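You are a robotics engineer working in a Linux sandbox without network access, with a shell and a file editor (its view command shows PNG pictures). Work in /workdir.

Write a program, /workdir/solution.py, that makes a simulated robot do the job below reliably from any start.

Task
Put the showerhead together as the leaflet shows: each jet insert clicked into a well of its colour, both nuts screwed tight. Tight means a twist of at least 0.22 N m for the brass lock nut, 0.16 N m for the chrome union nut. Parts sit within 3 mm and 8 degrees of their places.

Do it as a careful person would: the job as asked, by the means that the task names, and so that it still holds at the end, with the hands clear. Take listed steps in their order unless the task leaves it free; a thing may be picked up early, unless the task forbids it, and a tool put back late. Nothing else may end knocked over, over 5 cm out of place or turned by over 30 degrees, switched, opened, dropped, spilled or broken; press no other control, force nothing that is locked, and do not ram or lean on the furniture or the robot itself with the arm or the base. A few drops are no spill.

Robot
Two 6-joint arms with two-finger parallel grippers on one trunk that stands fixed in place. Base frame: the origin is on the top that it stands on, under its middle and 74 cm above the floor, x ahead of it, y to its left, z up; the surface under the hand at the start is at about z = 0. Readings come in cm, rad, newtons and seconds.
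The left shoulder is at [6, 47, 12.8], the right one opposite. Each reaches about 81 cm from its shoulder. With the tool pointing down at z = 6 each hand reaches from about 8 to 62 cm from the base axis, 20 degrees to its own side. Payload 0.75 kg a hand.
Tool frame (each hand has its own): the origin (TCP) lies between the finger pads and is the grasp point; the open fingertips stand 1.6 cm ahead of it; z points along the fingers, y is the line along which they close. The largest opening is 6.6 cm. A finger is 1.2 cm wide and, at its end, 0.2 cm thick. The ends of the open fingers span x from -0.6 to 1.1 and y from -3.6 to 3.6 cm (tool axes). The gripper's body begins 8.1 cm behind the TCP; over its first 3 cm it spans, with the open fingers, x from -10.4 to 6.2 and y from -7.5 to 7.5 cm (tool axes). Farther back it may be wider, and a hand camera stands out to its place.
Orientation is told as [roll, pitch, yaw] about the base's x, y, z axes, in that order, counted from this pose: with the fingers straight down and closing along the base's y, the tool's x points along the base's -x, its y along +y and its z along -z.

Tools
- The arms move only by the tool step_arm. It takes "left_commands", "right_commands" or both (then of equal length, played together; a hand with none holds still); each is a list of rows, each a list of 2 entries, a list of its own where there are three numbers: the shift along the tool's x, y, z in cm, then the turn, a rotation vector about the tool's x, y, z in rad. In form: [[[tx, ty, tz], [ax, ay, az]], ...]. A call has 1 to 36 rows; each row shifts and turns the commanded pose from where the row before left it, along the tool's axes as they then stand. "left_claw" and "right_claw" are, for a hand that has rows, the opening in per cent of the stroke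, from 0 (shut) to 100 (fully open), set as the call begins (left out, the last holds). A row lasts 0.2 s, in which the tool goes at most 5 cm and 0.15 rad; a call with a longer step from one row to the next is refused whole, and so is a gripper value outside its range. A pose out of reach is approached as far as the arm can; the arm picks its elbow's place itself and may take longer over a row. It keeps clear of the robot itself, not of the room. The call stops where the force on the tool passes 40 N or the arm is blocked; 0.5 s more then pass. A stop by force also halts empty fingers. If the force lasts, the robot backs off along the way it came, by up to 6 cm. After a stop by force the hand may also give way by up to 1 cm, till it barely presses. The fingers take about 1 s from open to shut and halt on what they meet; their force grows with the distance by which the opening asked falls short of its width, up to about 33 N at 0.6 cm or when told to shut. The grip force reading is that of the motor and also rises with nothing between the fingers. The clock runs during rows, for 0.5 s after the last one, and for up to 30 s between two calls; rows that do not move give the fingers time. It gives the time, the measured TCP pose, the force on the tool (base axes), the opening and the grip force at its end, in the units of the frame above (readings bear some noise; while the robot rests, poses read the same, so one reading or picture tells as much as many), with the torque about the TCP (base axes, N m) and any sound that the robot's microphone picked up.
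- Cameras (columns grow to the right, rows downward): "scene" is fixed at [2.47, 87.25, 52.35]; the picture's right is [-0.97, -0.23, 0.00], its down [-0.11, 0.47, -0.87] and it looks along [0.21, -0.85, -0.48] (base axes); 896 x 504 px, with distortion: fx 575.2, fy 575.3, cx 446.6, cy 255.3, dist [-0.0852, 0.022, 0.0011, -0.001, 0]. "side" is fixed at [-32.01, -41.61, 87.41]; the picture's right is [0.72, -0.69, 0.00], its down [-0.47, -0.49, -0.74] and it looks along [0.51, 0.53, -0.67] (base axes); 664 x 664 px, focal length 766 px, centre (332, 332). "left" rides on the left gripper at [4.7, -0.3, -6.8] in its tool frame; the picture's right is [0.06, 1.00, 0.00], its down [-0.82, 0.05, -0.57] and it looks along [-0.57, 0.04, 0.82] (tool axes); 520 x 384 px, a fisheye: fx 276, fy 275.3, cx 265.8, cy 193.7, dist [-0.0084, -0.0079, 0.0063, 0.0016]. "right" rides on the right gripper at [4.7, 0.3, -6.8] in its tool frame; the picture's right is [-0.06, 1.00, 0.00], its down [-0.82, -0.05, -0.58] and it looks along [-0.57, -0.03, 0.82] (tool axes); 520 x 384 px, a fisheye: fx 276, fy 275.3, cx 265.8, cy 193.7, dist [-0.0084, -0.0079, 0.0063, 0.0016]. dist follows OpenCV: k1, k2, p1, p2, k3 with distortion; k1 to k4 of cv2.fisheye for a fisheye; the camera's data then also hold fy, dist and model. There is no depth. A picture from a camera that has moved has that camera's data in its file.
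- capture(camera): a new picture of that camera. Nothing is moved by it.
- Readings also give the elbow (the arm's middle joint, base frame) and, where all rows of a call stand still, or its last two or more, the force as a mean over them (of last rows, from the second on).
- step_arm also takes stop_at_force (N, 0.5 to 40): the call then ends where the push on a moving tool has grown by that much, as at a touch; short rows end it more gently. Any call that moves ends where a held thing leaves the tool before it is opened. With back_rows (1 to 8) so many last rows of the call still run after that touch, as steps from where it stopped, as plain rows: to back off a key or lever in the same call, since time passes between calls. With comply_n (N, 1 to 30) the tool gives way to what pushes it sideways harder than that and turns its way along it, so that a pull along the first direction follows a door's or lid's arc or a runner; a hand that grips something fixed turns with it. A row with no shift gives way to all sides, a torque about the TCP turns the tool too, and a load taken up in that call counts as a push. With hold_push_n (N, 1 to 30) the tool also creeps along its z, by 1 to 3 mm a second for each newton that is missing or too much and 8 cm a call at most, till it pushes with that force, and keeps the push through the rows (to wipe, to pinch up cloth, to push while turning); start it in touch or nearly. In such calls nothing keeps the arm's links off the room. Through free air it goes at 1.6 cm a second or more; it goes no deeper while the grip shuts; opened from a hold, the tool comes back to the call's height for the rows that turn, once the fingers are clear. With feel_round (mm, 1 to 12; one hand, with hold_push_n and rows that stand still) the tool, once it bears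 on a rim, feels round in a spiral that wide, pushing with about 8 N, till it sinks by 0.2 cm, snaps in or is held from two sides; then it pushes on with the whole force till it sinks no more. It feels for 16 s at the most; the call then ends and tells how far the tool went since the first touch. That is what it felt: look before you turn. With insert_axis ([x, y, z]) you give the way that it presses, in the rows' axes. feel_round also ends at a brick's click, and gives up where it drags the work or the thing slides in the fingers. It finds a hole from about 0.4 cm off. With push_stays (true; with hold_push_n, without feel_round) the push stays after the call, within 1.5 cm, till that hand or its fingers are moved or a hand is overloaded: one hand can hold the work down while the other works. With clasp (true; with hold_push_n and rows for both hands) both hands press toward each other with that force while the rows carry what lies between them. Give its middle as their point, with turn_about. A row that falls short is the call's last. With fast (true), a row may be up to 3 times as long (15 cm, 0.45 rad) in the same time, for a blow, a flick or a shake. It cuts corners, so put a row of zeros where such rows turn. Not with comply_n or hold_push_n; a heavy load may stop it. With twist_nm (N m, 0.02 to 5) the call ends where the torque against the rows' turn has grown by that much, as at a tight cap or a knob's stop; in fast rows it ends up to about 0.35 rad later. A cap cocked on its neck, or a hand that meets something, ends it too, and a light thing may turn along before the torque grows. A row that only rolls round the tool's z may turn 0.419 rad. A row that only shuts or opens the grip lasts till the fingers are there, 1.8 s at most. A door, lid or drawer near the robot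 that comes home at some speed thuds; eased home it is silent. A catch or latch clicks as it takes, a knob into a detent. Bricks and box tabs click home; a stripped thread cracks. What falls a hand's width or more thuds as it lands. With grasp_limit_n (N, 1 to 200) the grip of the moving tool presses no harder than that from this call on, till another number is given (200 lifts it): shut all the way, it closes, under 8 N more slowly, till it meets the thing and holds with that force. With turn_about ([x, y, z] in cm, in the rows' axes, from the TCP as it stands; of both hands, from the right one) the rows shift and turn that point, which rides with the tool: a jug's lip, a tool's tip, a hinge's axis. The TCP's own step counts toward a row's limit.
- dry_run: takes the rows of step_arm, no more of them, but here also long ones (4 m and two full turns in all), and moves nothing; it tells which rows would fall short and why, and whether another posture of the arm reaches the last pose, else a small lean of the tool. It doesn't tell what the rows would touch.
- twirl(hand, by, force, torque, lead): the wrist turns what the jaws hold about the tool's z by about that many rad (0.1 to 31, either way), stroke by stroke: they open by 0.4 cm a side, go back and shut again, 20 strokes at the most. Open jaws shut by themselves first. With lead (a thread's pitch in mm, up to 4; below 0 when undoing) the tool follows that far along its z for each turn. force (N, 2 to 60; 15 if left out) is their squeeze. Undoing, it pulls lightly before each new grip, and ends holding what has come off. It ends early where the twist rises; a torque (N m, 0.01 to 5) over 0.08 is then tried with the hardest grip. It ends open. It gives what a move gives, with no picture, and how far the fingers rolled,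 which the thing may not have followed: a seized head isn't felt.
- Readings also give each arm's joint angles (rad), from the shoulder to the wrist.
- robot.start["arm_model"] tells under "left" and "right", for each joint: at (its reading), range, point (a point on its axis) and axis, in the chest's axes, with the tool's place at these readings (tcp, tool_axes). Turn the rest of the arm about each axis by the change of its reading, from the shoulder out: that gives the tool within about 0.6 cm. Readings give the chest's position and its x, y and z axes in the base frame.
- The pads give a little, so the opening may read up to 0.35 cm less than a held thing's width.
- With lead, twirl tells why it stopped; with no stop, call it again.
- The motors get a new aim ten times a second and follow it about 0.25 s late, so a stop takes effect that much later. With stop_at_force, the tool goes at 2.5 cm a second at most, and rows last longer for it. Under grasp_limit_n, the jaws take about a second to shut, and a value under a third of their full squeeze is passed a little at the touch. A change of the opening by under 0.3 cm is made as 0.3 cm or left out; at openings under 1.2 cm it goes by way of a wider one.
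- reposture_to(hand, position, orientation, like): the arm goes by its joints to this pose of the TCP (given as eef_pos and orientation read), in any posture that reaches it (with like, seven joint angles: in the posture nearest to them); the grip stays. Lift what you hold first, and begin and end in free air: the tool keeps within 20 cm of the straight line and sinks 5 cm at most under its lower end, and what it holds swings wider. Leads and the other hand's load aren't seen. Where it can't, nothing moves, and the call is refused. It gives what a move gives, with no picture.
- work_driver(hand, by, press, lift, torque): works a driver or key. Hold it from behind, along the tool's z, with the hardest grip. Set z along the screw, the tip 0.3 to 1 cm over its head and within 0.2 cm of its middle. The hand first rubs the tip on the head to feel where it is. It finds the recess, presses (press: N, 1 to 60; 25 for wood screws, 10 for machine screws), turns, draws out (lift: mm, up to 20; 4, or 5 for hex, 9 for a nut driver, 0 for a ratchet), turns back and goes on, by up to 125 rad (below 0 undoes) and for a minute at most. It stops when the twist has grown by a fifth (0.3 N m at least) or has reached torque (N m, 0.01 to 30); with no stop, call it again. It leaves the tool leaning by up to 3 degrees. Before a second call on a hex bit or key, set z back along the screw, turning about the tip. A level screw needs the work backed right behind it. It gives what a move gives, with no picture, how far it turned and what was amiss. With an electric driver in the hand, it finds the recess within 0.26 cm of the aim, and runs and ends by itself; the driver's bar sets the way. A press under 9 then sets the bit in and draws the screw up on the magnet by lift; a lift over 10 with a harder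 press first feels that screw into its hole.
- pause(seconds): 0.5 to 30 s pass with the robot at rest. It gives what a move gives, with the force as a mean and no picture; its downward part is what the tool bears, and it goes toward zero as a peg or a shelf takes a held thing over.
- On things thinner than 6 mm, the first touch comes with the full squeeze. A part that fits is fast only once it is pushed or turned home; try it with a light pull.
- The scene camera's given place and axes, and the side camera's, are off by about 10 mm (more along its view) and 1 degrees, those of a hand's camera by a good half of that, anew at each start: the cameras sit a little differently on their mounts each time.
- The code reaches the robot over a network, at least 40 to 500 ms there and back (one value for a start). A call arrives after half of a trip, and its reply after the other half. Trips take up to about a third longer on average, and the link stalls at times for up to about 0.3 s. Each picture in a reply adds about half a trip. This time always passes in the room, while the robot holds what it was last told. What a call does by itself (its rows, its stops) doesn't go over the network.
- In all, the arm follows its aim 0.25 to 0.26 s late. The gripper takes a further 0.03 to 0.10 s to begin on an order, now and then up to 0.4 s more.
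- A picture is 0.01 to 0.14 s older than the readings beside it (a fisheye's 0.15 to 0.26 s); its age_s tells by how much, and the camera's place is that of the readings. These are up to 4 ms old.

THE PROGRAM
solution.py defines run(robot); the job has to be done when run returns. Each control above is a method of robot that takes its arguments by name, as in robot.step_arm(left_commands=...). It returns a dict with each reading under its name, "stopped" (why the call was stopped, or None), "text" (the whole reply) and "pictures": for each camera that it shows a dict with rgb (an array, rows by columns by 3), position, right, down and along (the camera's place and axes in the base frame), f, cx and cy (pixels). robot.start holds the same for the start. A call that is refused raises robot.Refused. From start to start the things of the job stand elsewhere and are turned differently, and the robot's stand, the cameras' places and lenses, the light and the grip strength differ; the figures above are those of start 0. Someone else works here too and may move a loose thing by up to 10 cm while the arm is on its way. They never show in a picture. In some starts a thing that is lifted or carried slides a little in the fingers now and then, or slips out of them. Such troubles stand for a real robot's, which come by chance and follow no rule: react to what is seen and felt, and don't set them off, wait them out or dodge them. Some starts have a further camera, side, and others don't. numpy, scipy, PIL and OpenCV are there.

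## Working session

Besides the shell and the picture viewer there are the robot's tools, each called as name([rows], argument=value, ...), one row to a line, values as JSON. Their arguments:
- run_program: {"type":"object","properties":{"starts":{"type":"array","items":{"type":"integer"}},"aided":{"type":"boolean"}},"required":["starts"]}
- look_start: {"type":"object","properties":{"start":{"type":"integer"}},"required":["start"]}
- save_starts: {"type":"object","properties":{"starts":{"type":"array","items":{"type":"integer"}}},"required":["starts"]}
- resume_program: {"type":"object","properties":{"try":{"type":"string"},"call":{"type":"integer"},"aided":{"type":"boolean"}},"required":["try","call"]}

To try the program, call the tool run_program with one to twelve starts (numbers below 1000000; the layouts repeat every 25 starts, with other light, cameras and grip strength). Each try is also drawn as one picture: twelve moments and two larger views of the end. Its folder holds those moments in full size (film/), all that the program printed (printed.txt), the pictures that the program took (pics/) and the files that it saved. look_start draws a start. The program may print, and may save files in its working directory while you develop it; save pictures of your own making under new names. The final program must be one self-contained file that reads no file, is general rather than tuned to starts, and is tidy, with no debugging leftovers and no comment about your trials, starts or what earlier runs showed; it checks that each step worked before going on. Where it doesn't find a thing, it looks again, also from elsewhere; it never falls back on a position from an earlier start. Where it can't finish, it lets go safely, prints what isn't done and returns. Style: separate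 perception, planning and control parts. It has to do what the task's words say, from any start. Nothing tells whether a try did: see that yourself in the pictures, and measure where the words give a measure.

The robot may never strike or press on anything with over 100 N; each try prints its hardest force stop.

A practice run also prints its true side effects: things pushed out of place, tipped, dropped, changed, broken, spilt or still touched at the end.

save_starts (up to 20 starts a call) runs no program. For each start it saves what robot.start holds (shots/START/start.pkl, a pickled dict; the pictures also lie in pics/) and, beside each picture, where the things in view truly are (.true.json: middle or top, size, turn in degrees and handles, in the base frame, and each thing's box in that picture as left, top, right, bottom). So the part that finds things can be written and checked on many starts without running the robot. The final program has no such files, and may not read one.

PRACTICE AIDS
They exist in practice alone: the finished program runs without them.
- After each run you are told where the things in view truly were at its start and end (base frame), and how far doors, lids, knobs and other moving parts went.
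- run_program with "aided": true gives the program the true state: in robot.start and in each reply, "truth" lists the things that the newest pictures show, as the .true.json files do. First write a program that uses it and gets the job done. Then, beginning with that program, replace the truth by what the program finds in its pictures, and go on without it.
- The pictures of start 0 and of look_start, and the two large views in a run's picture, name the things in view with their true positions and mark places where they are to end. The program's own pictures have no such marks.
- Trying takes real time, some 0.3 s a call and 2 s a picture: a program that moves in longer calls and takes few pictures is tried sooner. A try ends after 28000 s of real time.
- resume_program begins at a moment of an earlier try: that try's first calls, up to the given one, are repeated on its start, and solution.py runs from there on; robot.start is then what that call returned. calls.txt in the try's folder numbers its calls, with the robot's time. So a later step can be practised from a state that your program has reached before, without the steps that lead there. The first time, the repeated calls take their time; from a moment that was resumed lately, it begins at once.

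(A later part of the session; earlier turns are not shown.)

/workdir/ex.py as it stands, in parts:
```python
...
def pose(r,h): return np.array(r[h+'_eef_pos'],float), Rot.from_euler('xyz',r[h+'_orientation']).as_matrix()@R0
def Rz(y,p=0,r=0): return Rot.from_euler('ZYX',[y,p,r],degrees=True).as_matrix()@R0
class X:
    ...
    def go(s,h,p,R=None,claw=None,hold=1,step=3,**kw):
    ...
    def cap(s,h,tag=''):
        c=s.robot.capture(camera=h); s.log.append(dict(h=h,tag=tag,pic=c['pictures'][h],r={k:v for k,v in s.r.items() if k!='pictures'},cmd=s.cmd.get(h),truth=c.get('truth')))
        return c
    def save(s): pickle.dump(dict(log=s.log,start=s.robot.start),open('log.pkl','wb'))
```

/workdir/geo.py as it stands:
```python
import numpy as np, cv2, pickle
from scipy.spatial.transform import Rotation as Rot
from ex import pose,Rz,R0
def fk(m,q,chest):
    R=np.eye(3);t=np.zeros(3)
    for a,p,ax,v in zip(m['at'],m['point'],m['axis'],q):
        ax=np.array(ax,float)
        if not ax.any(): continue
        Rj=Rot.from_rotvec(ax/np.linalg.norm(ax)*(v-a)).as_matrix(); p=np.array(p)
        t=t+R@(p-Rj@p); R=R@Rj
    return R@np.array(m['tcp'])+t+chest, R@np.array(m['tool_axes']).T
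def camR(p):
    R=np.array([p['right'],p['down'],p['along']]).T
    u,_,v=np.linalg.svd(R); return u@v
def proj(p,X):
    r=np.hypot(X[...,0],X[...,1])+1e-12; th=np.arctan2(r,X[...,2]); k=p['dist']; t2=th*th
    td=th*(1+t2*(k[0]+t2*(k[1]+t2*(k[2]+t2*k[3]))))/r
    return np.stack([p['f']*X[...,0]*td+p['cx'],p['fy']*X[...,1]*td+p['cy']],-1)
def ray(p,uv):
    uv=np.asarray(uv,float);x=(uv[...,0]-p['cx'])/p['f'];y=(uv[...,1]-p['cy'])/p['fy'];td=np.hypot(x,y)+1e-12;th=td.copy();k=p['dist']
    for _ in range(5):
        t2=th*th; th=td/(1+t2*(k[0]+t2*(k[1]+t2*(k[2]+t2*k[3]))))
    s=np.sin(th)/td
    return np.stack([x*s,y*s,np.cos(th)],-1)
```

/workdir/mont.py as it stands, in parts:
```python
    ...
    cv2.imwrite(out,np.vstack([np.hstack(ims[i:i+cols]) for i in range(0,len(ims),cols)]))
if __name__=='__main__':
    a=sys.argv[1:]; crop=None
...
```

View /workdir/v/a.png

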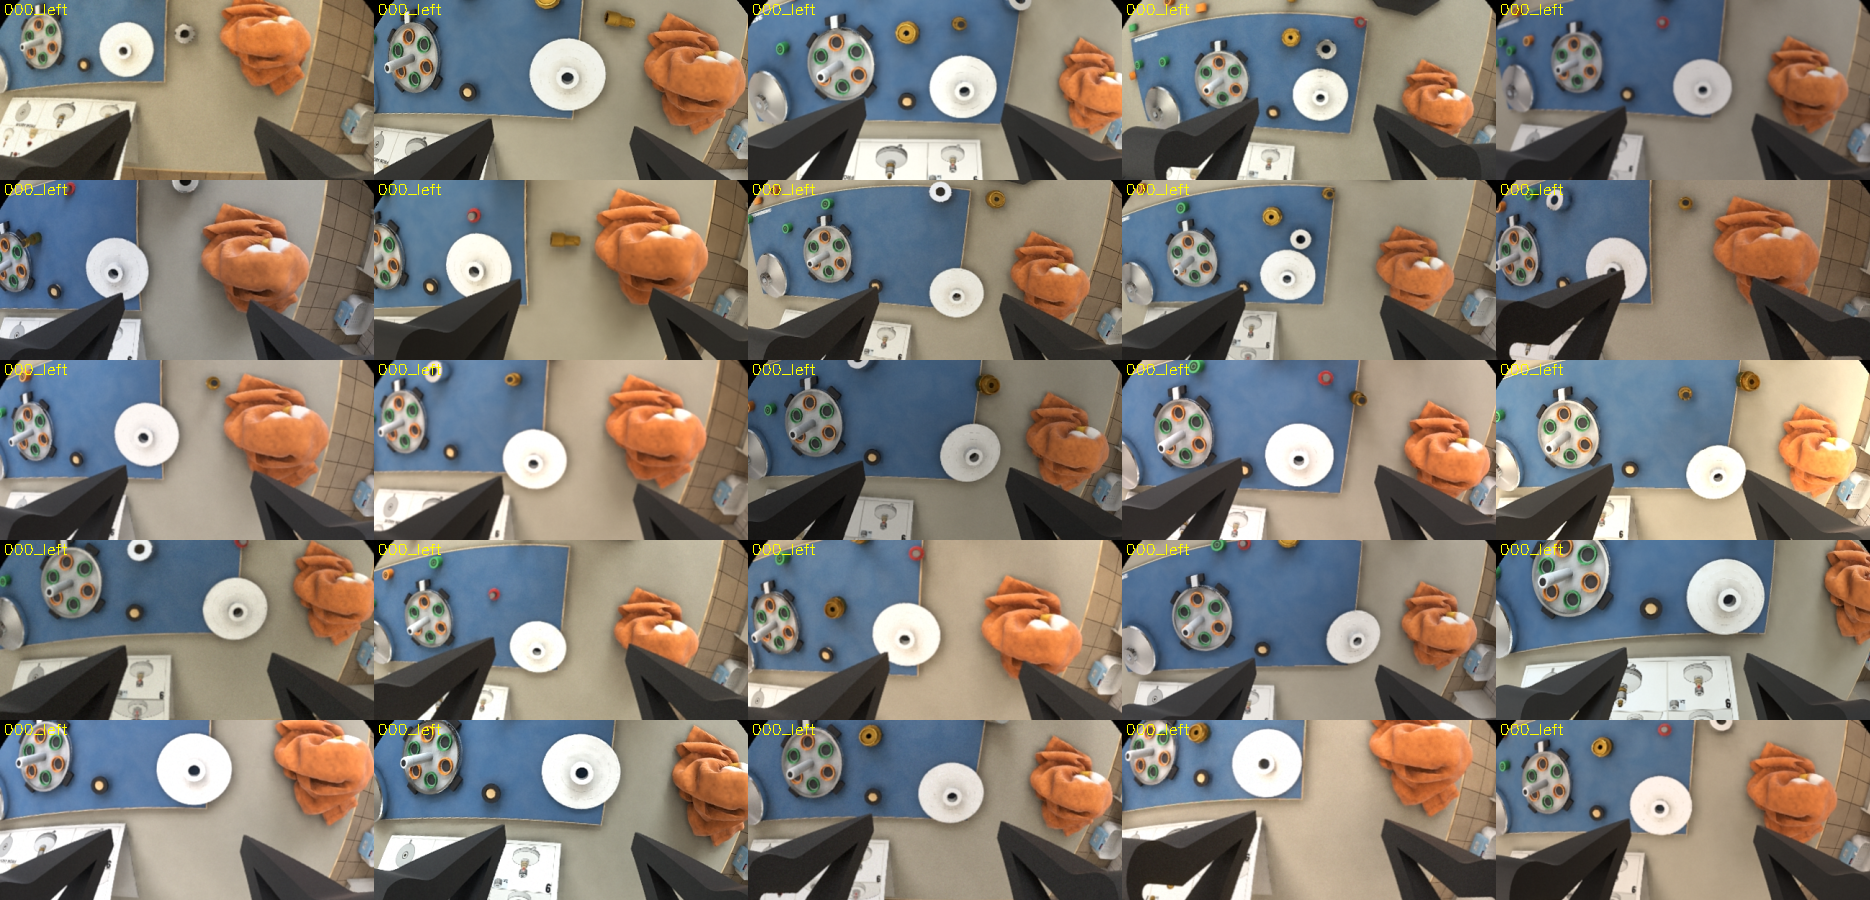

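```bash
cd /workdir; cat > pnp0.py <<'EOF'
from geo import *
from scipy.optimize import least_squares
from scipy.ndimage import map_coordinates
np.set_printoptions(precision=2,suppress=True,linewidth=170)
G=dict(R=4.2,ro=1.55,zt=2.0,zb=1.3,rd=1.0,zd=1.3,rs=0.5,zs=8.3,px=34.2,zboard=0.9,bx0=19.5,bx1=46.5,by0=-21,by1=41)
def chans(rgb):
    f=cv2.GaussianBlur(rgb.astype(np.float32),(0,0),0.7);R,Gc,B=f[...,0],f[...,1],f[...,2]
    return dict(green=Gc-(R+B)/2,orange=(R-B)*0.6,blue=(B-R),dark=-(R+Gc+B)/3*0.5)
def wells(g): return [(np.array([g['px']+g['R']*np.cos(a),10+g['R']*np.sin(a)]),'green' if k%2==0 else 'orange') for k,a in enumerate(np.arange(6)*np.pi/3)]
A=np.arange(32)*2*np.pi/32
def model(g,C,sel=None):
    """points, outward 3d normal, channel"""
    P=[];N=[];K=[]
    e=np.stack([np.cos(A),np.sin(A),0*A],1)
    for c,col in wells(g):
        far=(e[:,:2]@(c-C[:2])+g['ro'])>0
        z=np.where(far,g['zt'],g['zb'])
        P.append(np.c_[c+g['ro']*e[:,:2],z]);N.append(e);K+=[col]*32
        P.append(np.c_[c+g['rd']*e[:,:2],g['zd']+0*A]);N.append(e);K+=['dark']*32
    P.append(np.array([g['px'],10,g['zs']])+g['rs']*e);N.append(e);K+=['dark']*32
    for a,b,n in [((g['bx0'],g['by0']),(g['bx0'],g['by1']),(-1,0)),((g['bx1'],g['by0']),(g['bx1'],g['by1']),(1,0)),((g['bx0'],g['by0']),(g['bx1'],g['by0']),(0,-1)),((g['bx0'],g['by1']),(g['bx1'],g['by1']),(0,1))]:
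        t=np.linspace(0.02,0.98,60)[:,None];P.append(np.c_[np.array(a)*(1-t)+np.array(b)*t,g['zboard']+0*t]);N.append(np.tile([*n,0],(60,1)));K+=['blue']*60
    return np.vstack(P),np.vstack(N),np.array(K)
def fingers(rgb):
    f=cv2.GaussianBlur(rgb,(0,0),1.5).astype(float); m=((f.max(2)<95)&(f.max(2)-f.min(2)<18)).astype(np.uint8)
    m=cv2.morphologyEx(m,cv2.MORPH_OPEN,np.ones((5,5)))
    n,l=cv2.connectedComponents(m); keep=set(l[-3])-{0}
    return cv2.dilate(np.isin(l,list(keep)).astype(np.uint8),np.ones((9,9)))>0
def search(pic,ch,fm,C,R,g,rng):
    P,N,K=model(g,C)
    uv=proj(pic,(P-C)@R);T=np.cross([0,0,1],N)
    t=proj(pic,(P+0.01*T-C)@R)-uv;o=proj(pic,(P+0.01*N-C)@R)-uv
    n=np.c_[t[:,1],-t[:,0]];n/=np.linalg.norm(n,axis=1)[:,None];n*=np.sign((n*o).sum(1))[:,None]
    s=np.arange(-rng-1,rng+1.01,0.5);S=uv[:,None]+s[None,:,None]*n[:,None]
    prof=np.zeros(S.shape[:2])
    for k in set(K): prof[K==k]=map_coordinates(ch[k],[S[K==k][...,1],S[K==k][...,0]],order=1,mode='nearest')
    gr=prof[:,:-2]-prof[:,2:];i=np.clip(gr.argmax(1),1,gr.shape[1]-2);r=np.arange(len(P))
    a,b,c=gr[r,i-1],gr[r,i],gr[r,i+1];d=s[i+1]+0.5*np.clip(0.5*(a-c)/(a-2*b+c-1e-9),-1,1)
    f=uv+d[:,None]*n;ui=np.clip(f.round().astype(int),0,[519,383])
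    ok=(b>3)&(f[:,0]>4)&(f[:,0]<515)&(f[:,1]>4)&(f[:,1]<379)&~fm[ui[:,1],ui[:,0]]&(np.hypot(f[:,0]-260,f[:,1]-192)<280)
    return f,n,ok
def pnp(pic,g,C=None,R=None):
    ch=chans(pic['rgb']);fm=fingers(pic['rgb'])
    if C is None:
        C=pic['position'].copy();R=camR(pic)
        P,N,K=model(g,C);best=None
        sel=np.isin(K,['green','orange']);uv=proj(pic,(P[sel]-N[sel]*0.15-C)@R);kk=K[sel]
        sc=np.zeros((81,81))
        for k in('green','orange'):
            im=np.clip(ch[k]-12,0,25);im=np.pad(im,600)
            for u,v in uv[kk==k].round().astype(int): sc+=im[v+560:v+641,u+560:u+641]
        sc=cv2.GaussianBlur(sc,(0,0),1.5);j,i=np.unravel_index(sc.argmax(),sc.shape)
        m=uv.mean(0);a=ray(pic,m);b=ray(pic,m+[i-40,j-40]);R=R@Rot.from_rotvec(np.cross(b,a)).as_matrix()
        rs=(6,5,4,3,2,2)
    else: rs=(2,2)
    for rng in rs:
        f,n,ok=search(pic,ch,fm,C,R,g,rng);P=model(g,C)[0][ok]
        def res(x): return ((proj(pic,(P-C-x[:3])@(Rot.from_rotvec(x[3:]).as_matrix()@R))-f[ok])*n[ok]).sum(1)
        x=least_squares(res,np.zeros(6),loss='cauchy',f_scale=max(0.4,rng/5),x_scale=[1,1,1,.05,.05,.05]).x
        e=res(x);C=C+x[:3];R=Rot.from_rotvec(x[3:]).as_matrix()@R
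    return C,R,f,n,ok,e
if __name__=='__main__':
    V=[]
    for s in (13,4,7):
        d=pickle.load(open(f'runs/005_start{s}/log.pkl','rb'))
        for e in d['log'][1:14]:
            C,R,f,n,ok,r=pnp(e['pic'],G);V.append([e,C,R])
    keys=['R','ro','zt','zb','rd','zd','rs','zs','px','bx0','bx1','by0','by1']
    for it in range(6):
        H=np.zeros((len(keys),)*2);b=np.zeros(len(keys));ee=[]
        for v in V:
            pic=v[0]['pic'];C,R,f,n,ok,r=pnp(pic,G,v[1],v[2]);v[1:]=C,R;ee.append(np.median(abs(r)))
            def res(x,g): return ((proj(pic,(model(g,C)[0][ok]-C-x[:3])@(Rot.from_rotvec(x[3:]).as_matrix()@R))-f[ok])*n[ok]).sum(1)
            r0=res(np.zeros(6),G);w=1/(1+(r0/0.5)**2)
            Jc=np.array([(res(np.eye(6)[i]*1e-5,G)-r0)/1e-5 for i in range(6)]).T
            Jg=np.array([(res(np.zeros(6),{**G,k:G[k]+1e-5})-r0)/1e-5 for k in keys]).T;Jg[abs(Jg)>200]=0
            Hc=np.linalg.inv(Jc.T@(w[:,None]*Jc));B=Jg.T@(w[:,None]*Jc)
            H+=Jg.T@(w[:,None]*Jg)-B@Hc@B.T;b+=Jg.T@(w*r0)-B@Hc@(Jc.T@(w*r0))
        for k,v0 in (('zs',8.3),('px',34.2)): i=keys.index(k);H[i,i]+=1e8;b[i]+=1e8*(G[k]-v0)
        dx=-np.linalg.solve(H,b)
        for k,x in zip(keys,dx): G[k]+=x
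        print({k:round(float(G[k]),3) for k in keys},np.mean(ee))
    print(np.array(ee))
    pickle.dump(G,open('G.pkl','wb'))
    for e,C,R in V:
        pic=e['pic'];Rt=pose(e['r'],'left')[1]
        print(np.array(e['r']['left_joint angles'])[[0,1,3,4,5,6]],'dC',C-pic['position'],'dR',np.degrees(Rot.from_matrix(R@camR(pic).T).as_rotvec()),'tool',Rt.T@(C-pic['position']),np.degrees(Rt.T@Rot.from_matrix(R@camR(pic).T).as_rotvec()))
EOF
time python3 pnp0.py
```

```text
{'R': 4.322, 'ro': 1.557, 'zt': 1.876, 'zb': 1.374, 'rd': 1.032, 'zd': 1.24, 'rs': 0.525, 'zs': 8.3, 'px': 34.2, 'bx0': 19.528, 'bx1': 46.485, 'by0': -21.068, 'by1': 41.152} 0.7063391104663231
{'R': 4.303, 'ro': 1.541, 'zt': 1.94, 'zb': 1.49, 'rd': 1.029, 'zd': 1.347, 'rs': 0.528, 'zs': 8.3, 'px': 34.2, 'bx0': 19.731, 'bx1': 46.317, 'by0': -20.791, 'by1': 40.838} 0.323207825631025
{'R': 4.302, 'ro': 1.54, 'zt': 1.962, 'zb': 1.54, 'rd': 1.028, 'zd': 1.38, 'rs': 0.532, 'zs': 8.3, 'px': 34.2, 'bx0': 19.782, 'bx1': 46.245, 'by0': -20.73, 'by1': 40.763} 0.24017660314839298
{'R': 4.301, 'ro': 1.54, 'zt': 1.966, 'zb': 1.569, 'rd': 1.027, 'zd': 1.391, 'rs': 0.534, 'zs': 8.3, 'px': 34.2, 'bx0': 19.799, 'bx1': 46.23, 'by0': -20.705, 'by1': 40.738} 0.1886508736013004
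{'R': 4.301, 'ro': 1.541, 'zt': 1.965, 'zb': 1.589, 'rd': 1.027, 'zd': 1.395, 'rs': 0.534, 'zs': 8.3, 'px': 34.2, 'bx0': 19.804, 'bx1': 46.228, 'by0': -20.697, 'by1': 40.729} 0.18092817735620276
{'R': 4.3, 'ro': 1.541, 'zt': 1.965, 'zb': 1.604, 'rd': 1.026, 'zd': 1.397, 'rs': 0.534, 'zs': 8.3, 'px': 34.2, 'bx0': 19.807, 'bx1': 46.227, 'by0': -20.691, 'by1': 40.724} 0.17923438156144286
[0.17 0.17 0.16 0.17 0.17 0.15 0.2  0.16 0.2  0.16 0.15 0.16 0.18 0.31 0.15 0.17 0.2  0.19 0.18 0.27 0.16 0.14 0.17 0.15 0.23 0.36 0.14 0.14 0.17 0.17 0.16 0.11 0.2
 0.16 0.17 0.18 0.17 0.17 0.18]
[0.83 0.53 0.94 0.26 1.9  0.88] dC [-0.05  0.09 -0.22] dR [ 0.51 -1.12  0.63] tool [-0.03  0.09  0.22] [-0.27 -1.11 -0.77]
[ 0.98  0.36  1.46 -0.    1.34  0.98] dC [-0.01  0.12 -0.14] dR [ 0.1  -1.16  0.18] tool [0.01 0.12 0.14] [-0.1  -1.15 -0.2 ]
[ 0.95  0.31  1.55 -0.01  1.31  0.17] dC [ 0.09 -0.02 -0.11] dR [-0.12 -1.01  0.18] tool [-0.08  0.04  0.11] [-0.62 -0.8  -0.2 ]
[ 0.92  0.32  1.5  -0.01  1.32 -0.65] dC [ 0.04 -0.23 -0.05] dR [-0.12 -0.77  0.24] tool [-0.23  0.04  0.05] [-0.76 -0.12 -0.24]
[ 0.92  0.32  1.5  -0.01  1.32 -1.52] dC [-0.12 -0.35 -0.  ] dR [ 0.04 -0.47  0.23] tool [-0.32  0.19  0.  ] [-0.27  0.39 -0.23]
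[0.9  0.65 1.02 0.04 1.91 0.11] dC [ 0.03 -0.03 -0.2 ] dR [ 0.19 -1.28  0.29] tool [-0.12 -0.    0.17] [-0.82 -0.76 -0.7 ]
[ 0.97  0.04  1.95 -0.1   0.83  0.24] dC [ 0.12 -0.02  0.01] dR [-0.33 -0.73  0.01] tool [-0.09  0.07  0.02] [-0.27 -0.75  0.07]
[ 1.08  0.43  1.37 -0.34  1.46  0.35] dC [ 0.08 -0.05 -0.01] dR [-0.38 -1.2  -0.06] tool [-0.09  0.02  0.01] [-0.58 -1.07 -0.33]
[ 0.79  0.39  1.46  0.35  1.33 -0.08] dC [ 0.04 -0.04 -0.21] dR [ 0.29 -0.9   0.44] tool [-0.06  0.07  0.19] [-0.83 -0.56 -0.29]
[ 0.99  0.32  1.5  -0.01  1.32  1.52] dC [-0.13  0.21 -0.13] dR [ 0.26 -1.12  0.22] tool [0.01 0.24 0.13] [ 0.33 -1.1  -0.23]
[ 0.99  0.42  1.35 -0.01  1.38  2.29] dC [-0.36  0.09 -0.08] dR [ 0.48 -0.97  0.26] tool [0.01 0.37 0.08] [ 0.8  -0.72 -0.26]
[ 0.75  0.09  1.77 -0.01  1.29 -0.11] dC [ 0.11  0.03 -0.11] dR [ 0.03 -0.96  0.18] tool [-0.05  0.1   0.11] [-0.75 -0.6  -0.2 ]
[0.77 0.45 0.93 0.12 2.18 0.3 ] dC [-0.   -0.03 -0.18] dR [ 0.46 -1.23  0.62] tool [-0.09 -0.03  0.16] [-0.66 -0.84 -0.99]
[0.83 0.53 0.95 0.26 1.9  0.89] dC [0.24 0.6  1.09] dR [-1.05  2.86  0.91] tool [ 0.15  0.61 -1.1 ] [ 1.29  2.86 -0.47]
[ 0.98  0.36  1.47 -0.    1.34  0.97] dC [-0.02  0.3   0.75] dR [-0.76  2.96  2.39] tool [ 0.03  0.32 -0.75] [ 0.81  3.01 -2.32]
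[ 0.95  0.31  1.54 -0.01  1.31  0.17] dC [-0.18  0.7   0.6 ] dR [-1.11  3.22  2.53] tool [ 0.63  0.38 -0.59] [ 3.1   1.54 -2.45]
[ 0.92  0.32  1.5  -0.01  1.32 -0.65] dC [0.03 1.06 0.36] dR [-1.16  3.62  2.5 ] tool [ 1.07  0.04 -0.35] [ 3.64 -1.15 -2.47]
[ 0.92  0.32  1.5  -0.01  1.33 -1.52] dC [0.49 1.17 0.14] dR [-0.8   3.89  2.4 ] tool [ 1.13 -0.58 -0.13] [ 1.93 -3.49 -2.37]
[0.89 0.65 1.02 0.04 1.91 0.11] dC [0.18 0.72 0.9 ] dR [-1.09  3.03  1.87] tool [ 0.73  0.64 -0.65] [ 3.43  1.37 -0.44]
[ 0.97  0.04  1.95 -0.09  0.83  0.23] dC [-0.24  0.76  0.29] dR [-1.13  3.28  2.92] tool [ 0.58  0.37 -0.5 ] [ 2.    1.54 -3.77]
[ 1.08  0.44  1.36 -0.34  1.46  0.36] dC [-0.24  0.77  0.36] dR [-0.83  2.88  2.71] tool [ 0.72  0.47 -0.2 ] [ 2.64  2.3  -2.03]
[ 0.79  0.39  1.46  0.35  1.32 -0.08] dC [0.05 0.74 0.83] dR [-1.6   3.29  2.  ] tool [ 0.51  0.25 -0.96] [ 3.49  0.48 -2.24]
[ 1.    0.32  1.51 -0.01  1.32  1.52] dC [0.22 0.18 0.71] dR [-0.51  2.98  2.42] tool [-0.29  0.05 -0.71] [-1.07  2.84 -2.4 ]
[ 0.99  0.41  1.37 -0.01  1.37  2.29] dC [0.55 0.14 0.53] dR [-0.07  3.07  2.14] tool [-0.29 -0.5  -0.52] [-2.95  0.88 -2.12]
[ 0.75  0.09  1.77 -0.01  1.29 -0.12] dC [-0.26  0.73  0.54] dR [-1.8   3.1   2.51] tool [ 0.73  0.28 -0.53] [ 3.57  0.64 -2.45]
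[0.77 0.45 0.93 0.12 2.19 0.3 ] dC [0.34 0.74 0.99] dR [-1.27  2.99  0.86] tool [ 0.48  0.83 -0.86] [2.7  1.97 0.32]
[0.83 0.54 0.93 0.26 1.91 0.89] dC [-0.15  0.38  1.34] dR [-2.33  2.33  2.13] tool [ 0.59  0.39 -1.21] [ 2.92  2.34 -1.18]
[ 0.98  0.36  1.47 -0.    1.34  0.97] dC [-0.53  0.02  1.07] dR [-2.3   2.67  3.37] tool [ 0.54  0.04 -1.06] [ 2.36  2.73 -3.29]
[ 0.95  0.31  1.54 -0.01  1.31  0.17] dC [-0.64  0.46  0.82] dR [-2.43  2.46  3.59] tool [ 0.79 -0.12 -0.81] [ 3.54  0.06 -3.51]
[ 0.92  0.32  1.5  -0.01  1.32 -0.66] dC [-0.38  0.95  0.55] dR [-2.65  2.43  3.47] tool [ 0.95 -0.38 -0.55] [ 2.44 -2.64 -3.47]
[ 0.92  0.33  1.5  -0.01  1.33 -1.53] dC [0.19 1.02 0.44] dR [-2.65  2.52  3.44] tool [ 0.8  -0.67 -0.43] [-0.41 -3.66 -3.42]
[0.9  0.65 1.03 0.04 1.91 0.11] dC [-0.22  0.53  0.96] dR [-2.32  2.07  2.61] tool [ 0.89  0.22 -0.64] [ 3.92 -0.18 -1.04]
[ 0.97  0.04  1.95 -0.09  0.83  0.23] dC [-0.82  0.56  0.55] dR [-2.66  2.78  4.  ] tool [ 0.75 -0.18 -0.84] [ 2.34  0.12 -5.03]
[ 1.08  0.43  1.36 -0.34  1.46  0.36] dC [-0.84  0.5   0.51] dR [-2.47  2.49  3.25] tool [ 0.95 -0.05 -0.56] [ 3.52  1.14 -3.03]
[ 0.79  0.39  1.46  0.35  1.33 -0.09] dC [-0.32  0.62  1.05] dR [-2.41  2.35  3.52] tool [ 0.69 -0.15 -1.05] [ 3.43 -1.2  -3.24]
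[ 1.    0.32  1.51 -0.01  1.32  1.52] dC [-0.29 -0.19  1.09] dR [-2.36  2.72  3.4 ] tool [ 0.34 -0.02 -1.1 ] [ 0.67  3.56 -3.38]
[ 0.99  0.41  1.37 -0.01  1.37  2.29] dC [ 0.25 -0.24  1.05] dR [-2.37  2.76  3.29] tool [ 0.16 -0.31 -1.05] [-2.04  3.02 -3.28]
[ 0.75  0.09  1.77 -0.01  1.29 -0.12] dC [-0.77  0.45  0.7 ] dR [-2.92  1.98  3.69] tool [ 0.86 -0.3  -0.68] [ 3.44 -0.94 -3.65]
[0.77 0.45 0.93 0.12 2.18 0.29] dC [-0.25  0.57  1.03] dR [-2.36  1.77  1.75] tool [ 0.88  0.37 -0.72] [ 3.39  0.36 -0.35]
real	0m13.567s
user	0m13.718s
sys	0m0.176s
```

```bash
cd /workdir; cat > cal0.py <<'EOF'
from pnp0 import *
G=pickle.load(open('G.pkl','rb'))
IDX=[0,1,3,4,5,6]
def chain(m,q):
    R=np.eye(3);t=np.array([0,0,12.8]);out=[]
    for i,v in zip(IDX,q):
        ax=np.array(m['axis'][i],float);ax/=np.linalg.norm(ax);p=np.array(m['point'][i])
        out.append((R@p+t,R@ax))
        Rj=Rot.from_rotvec(ax*(v-m['at'][i])).as_matrix();t=t+R@(p-Rj@p);R=R@Rj
    return out,R@np.array(m['tcp'])+t
def jac(m,q,C):
    ch,tcp=chain(m,q)
    return np.array([np.r_[np.cross(a,C-p),a] for p,a in ch]).T,ch,tcp
import os
data={}
for s in (13,4,7):
    d=pickle.load(open(f'runs/005_start{s}/log.pkl','rb'))
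    data[s]=(d,[(e,)+pnp(e['pic'],G)[:2] for e in d['log'][1:]])
for s,(d,V) in data.items():
  for h in ('left','right'):
    m=d['start']['arm_model'][h]
    for mode in ('off+cam','off+cam+grav','off+cam+grav+fric'):
        As=[];ys=[]
        for e,C,R in V:
            if e['h']!=h: continue
            pic=e['pic'];q=np.array(e['r'][h+'_joint angles'])[IDX];Rt=pose(e['r'],h)[1]
            y=np.r_[C-pic['position'],Rot.from_matrix(R@camR(pic).T).as_rotvec()]
            if np.abs(y[:3]).max()>4: continue
            J,ch,tcp=jac(m,q,C)
            pts=[(ch[1][0]+ch[2][0])/2,(ch[2][0]+ch[4][0])/2,(ch[4][0]+tcp)/2];ms=[0.8,0.7,0.8]
            tau=np.array([sum(mm*np.cross(pp-p,[0,0,-0.098])@a for k,(pp,mm) in enumerate(zip(pts,ms)) if j<=[1,3,5][k]) for j,(p,a) in enumerate(ch)])
            pm,Rm=pose(e['r'],h);Jt=jac(m,q,pm)[0]
            dq=np.linalg.solve(Jt,np.r_[e['cmd'][0]-pm,Rot.from_matrix(e['cmd'][1]@Rm.T).as_rotvec()])
            A=[J*np.radians(2),np.block([[Rt*0.5,0*Rt],[0*Rt,Rt*np.radians(0.6)]])]
            if 'grav' in mode: A.append((J*tau)[:,[1,2,4]]*0.01)
            if 'fric' in mode and h=='left': A.append(J*np.tanh(dq/0.002)*0.003)
            W=np.array([1/.03]*3+[1/np.radians(.1)]*3)[:,None]
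            As.append(W*np.hstack(A));ys.append(W[:,0]*y)
        A=np.vstack(As);y=np.hstack(ys);x=np.linalg.solve(A.T@A+np.eye(A.shape[1]),A.T@y);r=(y-A@x).reshape(-1,6)
        print(s,h,mode,len(r),'rms cm',(r[:,:3].std(0)*.03).round(3)*10,'mm  deg',r[:,3:].std(0)*.1,'off',x[:6]*2,'cam',x[6:9]*.5,x[9:12]*.6,x[12:])
EOF
python3 cal0.py
```

```text
13 left off+cam 13 rms cm [0.17 0.23 0.19] mm  deg [0.02 0.04 0.02] off [ 0.45 -0.21  0.33 -0.79 -0.45  0.78] cam [-0.14  0.23  0.06] [ 0.05 -0.34 -0.09] []
13 left off+cam+grav 13 rms cm [0.17 0.22 0.13] mm  deg [0.03 0.04 0.03] off [ 0.45 -0.33  0.72 -0.78 -0.43  0.77] cam [-0.14  0.23  0.07] [ 0.05 -0.34 -0.11] [ 0.03 -0.22  0.12]
13 left off+cam+grav+fric 13 rms cm [0.16 0.22 0.12] mm  deg [0.02 0.04 0.02] off [ 0.44 -0.32  0.76 -0.78 -0.42  0.75] cam [-0.14  0.22  0.07] [ 0.05 -0.35 -0.12] [ 0.03 -0.24  0.19 -0.1   0.02  0.04 -0.01  0.15 -0.04]
13 right off+cam 13 rms cm [1.96 5.68 2.7 ] mm  deg [2.73 0.23 1.57] off [-0.08 -1.19  0.19  1.39 -0.54 -1.06] cam [-0.41  0.47  0.9 ] [ 0.47 -1.02  2.93] []
13 right off+cam+grav 13 rms cm [2.56 5.87 2.62] mm  deg [2.39 0.33 1.57] off [ 0.01 -2.96 -3.69  1.45 -0.11 -1.17] cam [-0.41  0.47  1.25] [ 0.62 -0.86  3.01] [ 0.41  1.75 11.17]
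13 right off+cam+grav+fric 13 rms cm [2.56 5.87 2.62] mm  deg [2.39 0.33 1.57] off [ 0.01 -2.96 -3.69  1.45 -0.11 -1.17] cam [-0.41  0.47  1.25] [ 0.62 -0.86  3.01] [ 0.41  1.75 11.17]
4 left off+cam 13 rms cm [0.67 0.38 0.35] mm  deg [0.19 0.14 0.05] off [-1.73  0.1  -0.28  3.16  1.68 -0.19] cam [ 0.45 -0.07 -0.37] [ 0.23 -0.44 -0.09] []
4 left off+cam+grav 13 rms cm [0.65 0.4  0.32] mm  deg [0.15 0.16 0.05] off [-1.73  0.29  0.14  3.16  1.59 -0.25] cam [ 0.45 -0.08 -0.41] [ 0.24 -0.46 -0.15] [-0.05 -0.19 -0.73]
4 left off+cam+grav+fric 13 rms cm [0.64 0.39 0.33] mm  deg [0.16 0.16 0.05] off [-1.73  0.23 -0.02  3.13  1.58 -0.26] cam [ 0.45 -0.08 -0.41] [ 0.23 -0.46 -0.16] [-0.03 -0.1  -0.78  0.02 -0.17 -0.14  0.12 -0.06 -0.05]
4 right off+cam 12 rms cm [0.76 1.26 3.91] mm  deg [0.83 0.43 0.24] off [ 1.3   1.32 -1.99 -4.78  1.89 -1.21] cam [-0.71  0.1   0.85] [ 0.   -0.31 -1.58] []
4 right off+cam+grav 12 rms cm [0.81 1.25 3.53] mm  deg [0.74 0.37 0.21] off [ 1.29  3.1   9.03 -4.78  1.78 -1.64] cam [-0.71  0.14  0.8 ] [-0.08 -0.41 -1.15] [-0.44 -5.68  3.52]
4 right off+cam+grav+fric 12 rms cm [0.81 1.25 3.53] mm  deg [0.74 0.37 0.21] off [ 1.29  3.1   9.03 -4.78  1.78 -1.64] cam [-0.71  0.14  0.8 ] [-0.08 -0.41 -1.15] [-0.44 -5.68  3.52]
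7 left off+cam 13 rms cm [0.4  0.47 0.53] mm  deg [0.05 0.05 0.08] off [-1.31 -0.87  0.79  3.69 -0.43  1.17] cam [ 0.59 -0.03 -0.51] [-0.09 -0.03 -0.06] []
7 left off+cam+grav 13 rms cm [0.43 0.47 0.16] mm  deg [0.05 0.07 0.08] off [-1.31 -1.23  2.44  3.7  -0.35  1.29] cam [ 0.6  -0.02 -0.48] [-0.08 -0.05  0.07] [ 0.1  -0.91  0.53]
7 left off+cam+grav+fric 13 rms cm [0.39 0.47 0.15] mm  deg [0.05 0.07 0.07] off [-1.3  -1.25  2.13  3.77 -0.37  1.31] cam [ 0.6  -0.02 -0.48] [-0.08 -0.05  0.09] [ 0.1  -0.75  0.48  0.07 -0.14 -0.24 -0.44 -0.2  -0.29]
7 right off+cam 13 rms cm [0.42 0.93 0.28] mm  deg [0.17 0.12 0.16] off [-0.81 -0.19 -0.15  1.81  0.71 -0.29] cam [-0.07  0.2   0.44] [-0.07  0.65 -0.09] []
7 right off+cam+grav 13 rms cm [0.42 0.92 0.2 ] mm  deg [0.16 0.13 0.15] off [-0.82 -0.14  0.85  1.82  0.71 -0.25] cam [-0.07  0.2   0.43] [-0.08  0.64 -0.13] [-0.01 -0.52  0.17]
7 right off+cam+grav+fric 13 rms cm [0.42 0.92 0.2 ] mm  deg [0.16 0.13 0.15] off [-0.82 -0.14  0.85  1.82  0.71 -0.25] cam [-0.07  0.2   0.43] [-0.08  0.64 -0.13] [-0.01 -0.52  0.17]
```

```bash
cd /workdir
cat > srv0.py <<'EOF'
from geo import *
np.set_printoptions(precision=2,suppress=True,linewidth=170)
IDX=[0,1,3,4,5,6]
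def chain(m,q):
    R=np.eye(3);t=np.array([0,0,12.8]);out=[]
    for i,v in zip(IDX,q):
        ax=np.array(m['axis'][i],float);ax/=np.linalg.norm(ax);p=np.array(m['point'][i])
        out.append((R@p+t,R@ax))
        Rj=Rot.from_rotvec(ax*(v-m['at'][i])).as_matrix();t=t+R@(p-Rj@p);R=R@Rj
    return out,R@np.array(m['tcp'])+t
for s in (13,4):
    d=pickle.load(open(f'runs/005_start{s}/log.pkl','rb'));m=d['start']['arm_model']['left'];qp=np.array(m['at'])[IDX]
    T=[];D=[]
    for e in d['log'][:14]:
        h='left';q=np.array(e['r'][h+'_joint angles'])[IDX];pm,Rm=pose(e['r'],h);ch,_=chain(m,q)
        J=np.array([np.r_[np.cross(a,pm-p),a] for p,a in ch]).T
        dq=np.linalg.solve(J,np.r_[e['cmd'][0]-pm,Rot.from_matrix(e['cmd'][1]@Rm.T).as_rotvec()])
        tau=J.T@np.r_[np.array(e['r']['left_contact_force'])/100,e['r']['left_torque']]
        print('move',(q-qp),'lag mrad',(dq*1000).round(0),'tau',tau);qp=q;T.append(tau);D.append(dq)
    T=np.array(T);D=np.array(D)
    print([np.polyfit(D[:,j],T[:,j],1) for j in range(6)])
EOF
python3 srv0.py
```

```text
move [ 0.23  0.16 -0.01 -0.   -0.15  0.23] lag mrad [ -1.   7.  -6.   3. -10.   2.] tau [0.14 0.12 0.72 0.17 0.48 0.01]
move [ 0.08  0.64 -0.79  0.26  0.36  0.15] lag mrad [ 4.  3. -5. 12.  0.  6.] tau [ 0.31  0.07  0.84 -0.    0.71 -0.04]
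move [ 0.15 -0.17  0.52 -0.26 -0.56  0.09] lag mrad [ -3. -21.  12.   2. -13.  -1.] tau [-0.55  0.4  -0.73 -0.2  -0.71  0.02]
move [-0.02 -0.05  0.08 -0.01 -0.04 -0.8 ] lag mrad [ -4. -23.  11.   8.  -6. -10.] tau [-0.    0.13 -0.61  0.02 -0.48 -0.  ]
move [-0.04  0.01 -0.04  0.    0.01 -0.83] lag mrad [-4.  2. -5.  8. -1. -4.] tau [-0.09  0.01  0.72 -0.01  0.49  0.  ]
move [ 0.    0.   -0.    0.    0.   -0.87] lag mrad [-4.  1. -3.  7. -1. -7.] tau [-0.11 -0.4   0.16 -0.08  0.37 -0.  ]
move [-0.02  0.33 -0.48  0.04  0.58  1.64] lag mrad [-4. -6.  9.  8. -4. -1.] tau [ 0.34  0.26  1.11  0.06  0.78 -0.01]
move [ 0.08 -0.61  0.93 -0.13 -1.08  0.13] lag mrad [  0. -17.   7.   7.  -7.  -5.] tau [ 0.23  0.23 -0.54  0.03 -0.41 -0.01]
move [ 0.11  0.4  -0.58 -0.24  0.63  0.11] lag mrad [  3.   6. -12.   6.   2.   0.] tau [-0.24  0.44  0.95  0.08  0.47 -0.05]
move [-0.29 -0.04  0.09  0.69 -0.13 -0.43] lag mrad [ -2. -22.  10.  13.  -6. -12.] tau [-0.12  0.11 -0.81  0.04 -0.68 -0.02]
move [ 0.2  -0.07  0.04 -0.36 -0.    1.6 ] lag mrad [ 0. -1. -0. 10. -3. -3.] tau [ 0.18  0.09  0.9   0.11  0.57 -0.01]
move [-0.01  0.1  -0.15  0.    0.05  0.77] lag mrad [-6. -5.  3. 10. -4. -4.] tau [-0.22  0.36  0.97 -0.1   0.56 -0.04]
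move [-0.23 -0.32  0.42  0.   -0.08 -2.41] lag mrad [ -8. -25.  10.   6.  -4. -13.] tau [-0.02 -0.13 -0.97 -0.05 -0.53 -0.02]
move [ 0.02  0.35 -0.84  0.13  0.89  0.41] lag mrad [-1. -0. -1.  5.  4. -2.] tau [-0.24  0.19  0.86 -0.18  0.56 -0.  ]
[array([19.57,  0.02]), array([-0.86,  0.13]), array([-72.87,   0.42]), array([10.59, -0.09]), array([72.72,  0.44]), array([-0.47, -0.02])]
move [ 0.34  0.06  0.29 -0.   -0.37  0.34] lag mrad [ 2.  6.  9.  3. -8.  4.] tau [-0.1  -0.3  -0.43 -0.04 -0.03 -0.01]
move [ 0.09  0.64 -0.76  0.26  0.36  0.15] lag mrad [ -1.   4. -14.  10.   7.   3.] tau [ 0.14  0.42  0.96 -0.14  0.61  0.02]
move [ 0.15 -0.17  0.52 -0.26 -0.55  0.08] lag mrad [  1. -23.   8.   3. -11.   7.] tau [-0.25  0.22 -1.19 -0.08 -0.94 -0.03]
move [-0.02 -0.05  0.07 -0.01 -0.03 -0.79] lag mrad [ -3. -30.  17.   7.  -7. -10.] tau [-0.12 -0.02 -0.65 -0.07 -0.52  0.02]
move [-0.04  0.01 -0.04  0.    0.02 -0.83] lag mrad [-3. -1. -1.  7. -5. -6.] tau [-0.05  0.16  0.77  0.01  0.43  0.01]
move [ 0.    0.   -0.   -0.    0.   -0.87] lag mrad [ -2.  -1.   0.   7.  -5. -11.] tau [ 0.45 -0.03  0.63  0.17  0.47 -0.  ]
move [-0.02  0.33 -0.47  0.05  0.58  1.63] lag mrad [ 1. -5.  8.  6. -8.  4.] tau [0.15 0.08 0.82 0.01 0.61 0.02]
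move [ 0.08 -0.61  0.93 -0.13 -1.08  0.13] lag mrad [  1. -18.   9.   3. -10.   0.] tau [-0.31 -0.04 -0.47 -0.03 -0.19  0.07]
move [ 0.11  0.4  -0.59 -0.25  0.63  0.12] lag mrad [ 0.  1. -7.  2.  1. -2.] tau [-0.3   0.13  1.09  0.1   0.75 -0.02]
move [-0.29 -0.05  0.09  0.69 -0.13 -0.44] lag mrad [ -3. -20.  13.  12.  -5.  -6.] tau [-0.46 -0.24 -1.   -0.07 -0.66 -0.02]
move [ 0.2  -0.07  0.05 -0.36 -0.01  1.61] lag mrad [-1. -1. -6.  7.  3. -6.] tau [-0.32  0.4   1.06 -0.1   0.57 -0.01]
move [-0.01  0.09 -0.14  0.    0.05  0.76] lag mrad [-5.  5. -9.  8.  3.  4.] tau [0.2  0.42 1.2  0.13 0.71 0.05]
move [-0.23 -0.31  0.4   0.   -0.08 -2.4 ] lag mrad [ -7. -23.  12.   6.  -4. -13.] tau [-0.05 -0.07 -1.1  -0.01 -0.7   0.02]
move [ 0.01  0.36 -0.85  0.12  0.89  0.41] lag mrad [ 1. -3.  4. 12.  2. -0.] tau [ 0.46 -0.09  0.81  0.15  0.65 -0.03]
[array([-8.27, -0.05]), array([6.19, 0.12]), array([-79.77,   0.42]), array([ 0.9, -0. ]), array([73.79,  0.37]), array([0.06, 0.01])]
```

```bash
cd /workdir; cat > solution.py <<'EOF'
import sys,os; sys.path.insert(0,'/workdir')
from ex import *
def run(robot):
    sys.stdout=open('out.txt','w')
    x=X(robot); L=[]
    def g(p,R=None,**k):
        r=x.go('left',p,R,**k); L.append((x.cmd['left'],{k:v for k,v in r.items() if k not in('pictures','truth')}))
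    g([30,22,14],Rz(-45))
    p=np.array([28,18,8.]); g(p)
    for i in range(3):
        x.cap('left'); r=x.r=robot.pause(seconds=0.5); L.append((x.cmd['left'],r))
    rad=np.array([22,-29,0])/36.4;tan=np.array([29,22,0])/36.4
    for d,st,n in ((tan,0.1,6),(rad,0.15,6),(np.array([0,0,1.]),0.25,6)):
        for sg in (1,-1,-1,1):
            for i in range(n):
                p=p+sg*st*d; g(p,hold=0)
    x.save(); pickle.dump(L,open('L.pkl','wb'))
    sys.stdout.close(); sys.stdout=sys.__stdout__
EOF
```

```text
(no output)
```

run_program(starts=[9])

```text
start 9: the program ran to its end; ended at 90 s after 80 calls; force stops 0; side effects: none; picture: runs/006_start9/film.png
truly, at the start (base frame, cm): spreader disc middle [39.3, 34.2, 1.8], turned -15.0 degrees; back shell middle [39.2, -11.5, 3.3], turned -90.0 degrees; rubber washer middle [41.5, 22.5, 2.1], turned -90.0 degrees; red strainer middle [20.2, 39.3, 1.6], turned -139.0 degrees; brass swivel middle [27.6, 46.7, 2.2], turned 165.0 degrees; orange jet insert middle [21.9, 6.4, 1.9], turned -106.0 degrees; green jet insert middle [23.0, -22.3, 1.3], turned 75.0 degrees; orange jet insert middle [9.1, 2.9, 1.0], turned 178.0 degrees; green jet insert middle [28.6, -14.0, 1.9], turned -4.0 degrees; orange jet insert middle [26.9, -0.8, 1.9], turned 125.0 degrees; green jet insert middle [21.9, 16.9, 1.9], turned 38.0 degrees; brass lock nut middle [13.0, 29.7, 1.3], turned 21.0 degrees; chrome union nut middle [24.8, 24.4, 2.5], turned -36.0 degrees; face plate middle [33.1, 10.0, 4.6], turned -90.0 degrees; blue work board middle [33.0, 10.0, 1.1], turned -90.0 degrees; orange t-shirt middle [35.6, 61.8, 3.2], its own corners (two of the hem, then the upper outer ends) [[36.0, 53.9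, 0.1], [35.2, 61.1, 0.1], [45.4, 66.7, 0.1], [27.9, 56.3, 0.1]], the middle of its top edge [37.9, 70.2, 0.5], 20% lying open
truly, at the end (base frame, cm): spreader disc middle [39.3, 34.2, 1.8], turned -15.0 degrees; back shell middle [39.2, -11.5, 3.3], turned -90.0 degrees; rubber washer middle [41.5, 22.5, 2.1], turned -90.0 degrees; red strainer middle [20.2, 39.3, 1.6], turned -139.0 degrees; brass swivel middle [27.6, 46.7, 2.2], turned 165.0 degrees; orange jet insert middle [21.9, 6.4, 1.9], turned -106.0 degrees; green jet insert middle [23.0, -22.3, 1.3], turned 75.0 degrees; orange jet insert middle [9.1, 2.9, 1.0], turned 178.0 degrees; green jet insert middle [28.6, -14.0, 1.9], turned -4.0 degrees; orange jet insert middle [26.9, -0.8, 1.9], turned 125.0 degrees; green jet insert middle [21.9, 16.9, 1.9], turned 38.0 degrees; brass lock nut middle [13.0, 29.7, 1.3], turned 21.0 degrees; chrome union nut middle [24.8, 24.4, 2.5], turned -36.0 degrees; face plate middle [33.1, 10.0, 4.6], turned -90.0 degrees; blue work board middle [33.0, 10.0, 1.1], turned -90.0 degrees; showerhead leaflet middle [62.0, 6.3, 13.3], turned -90.0 degrees
```

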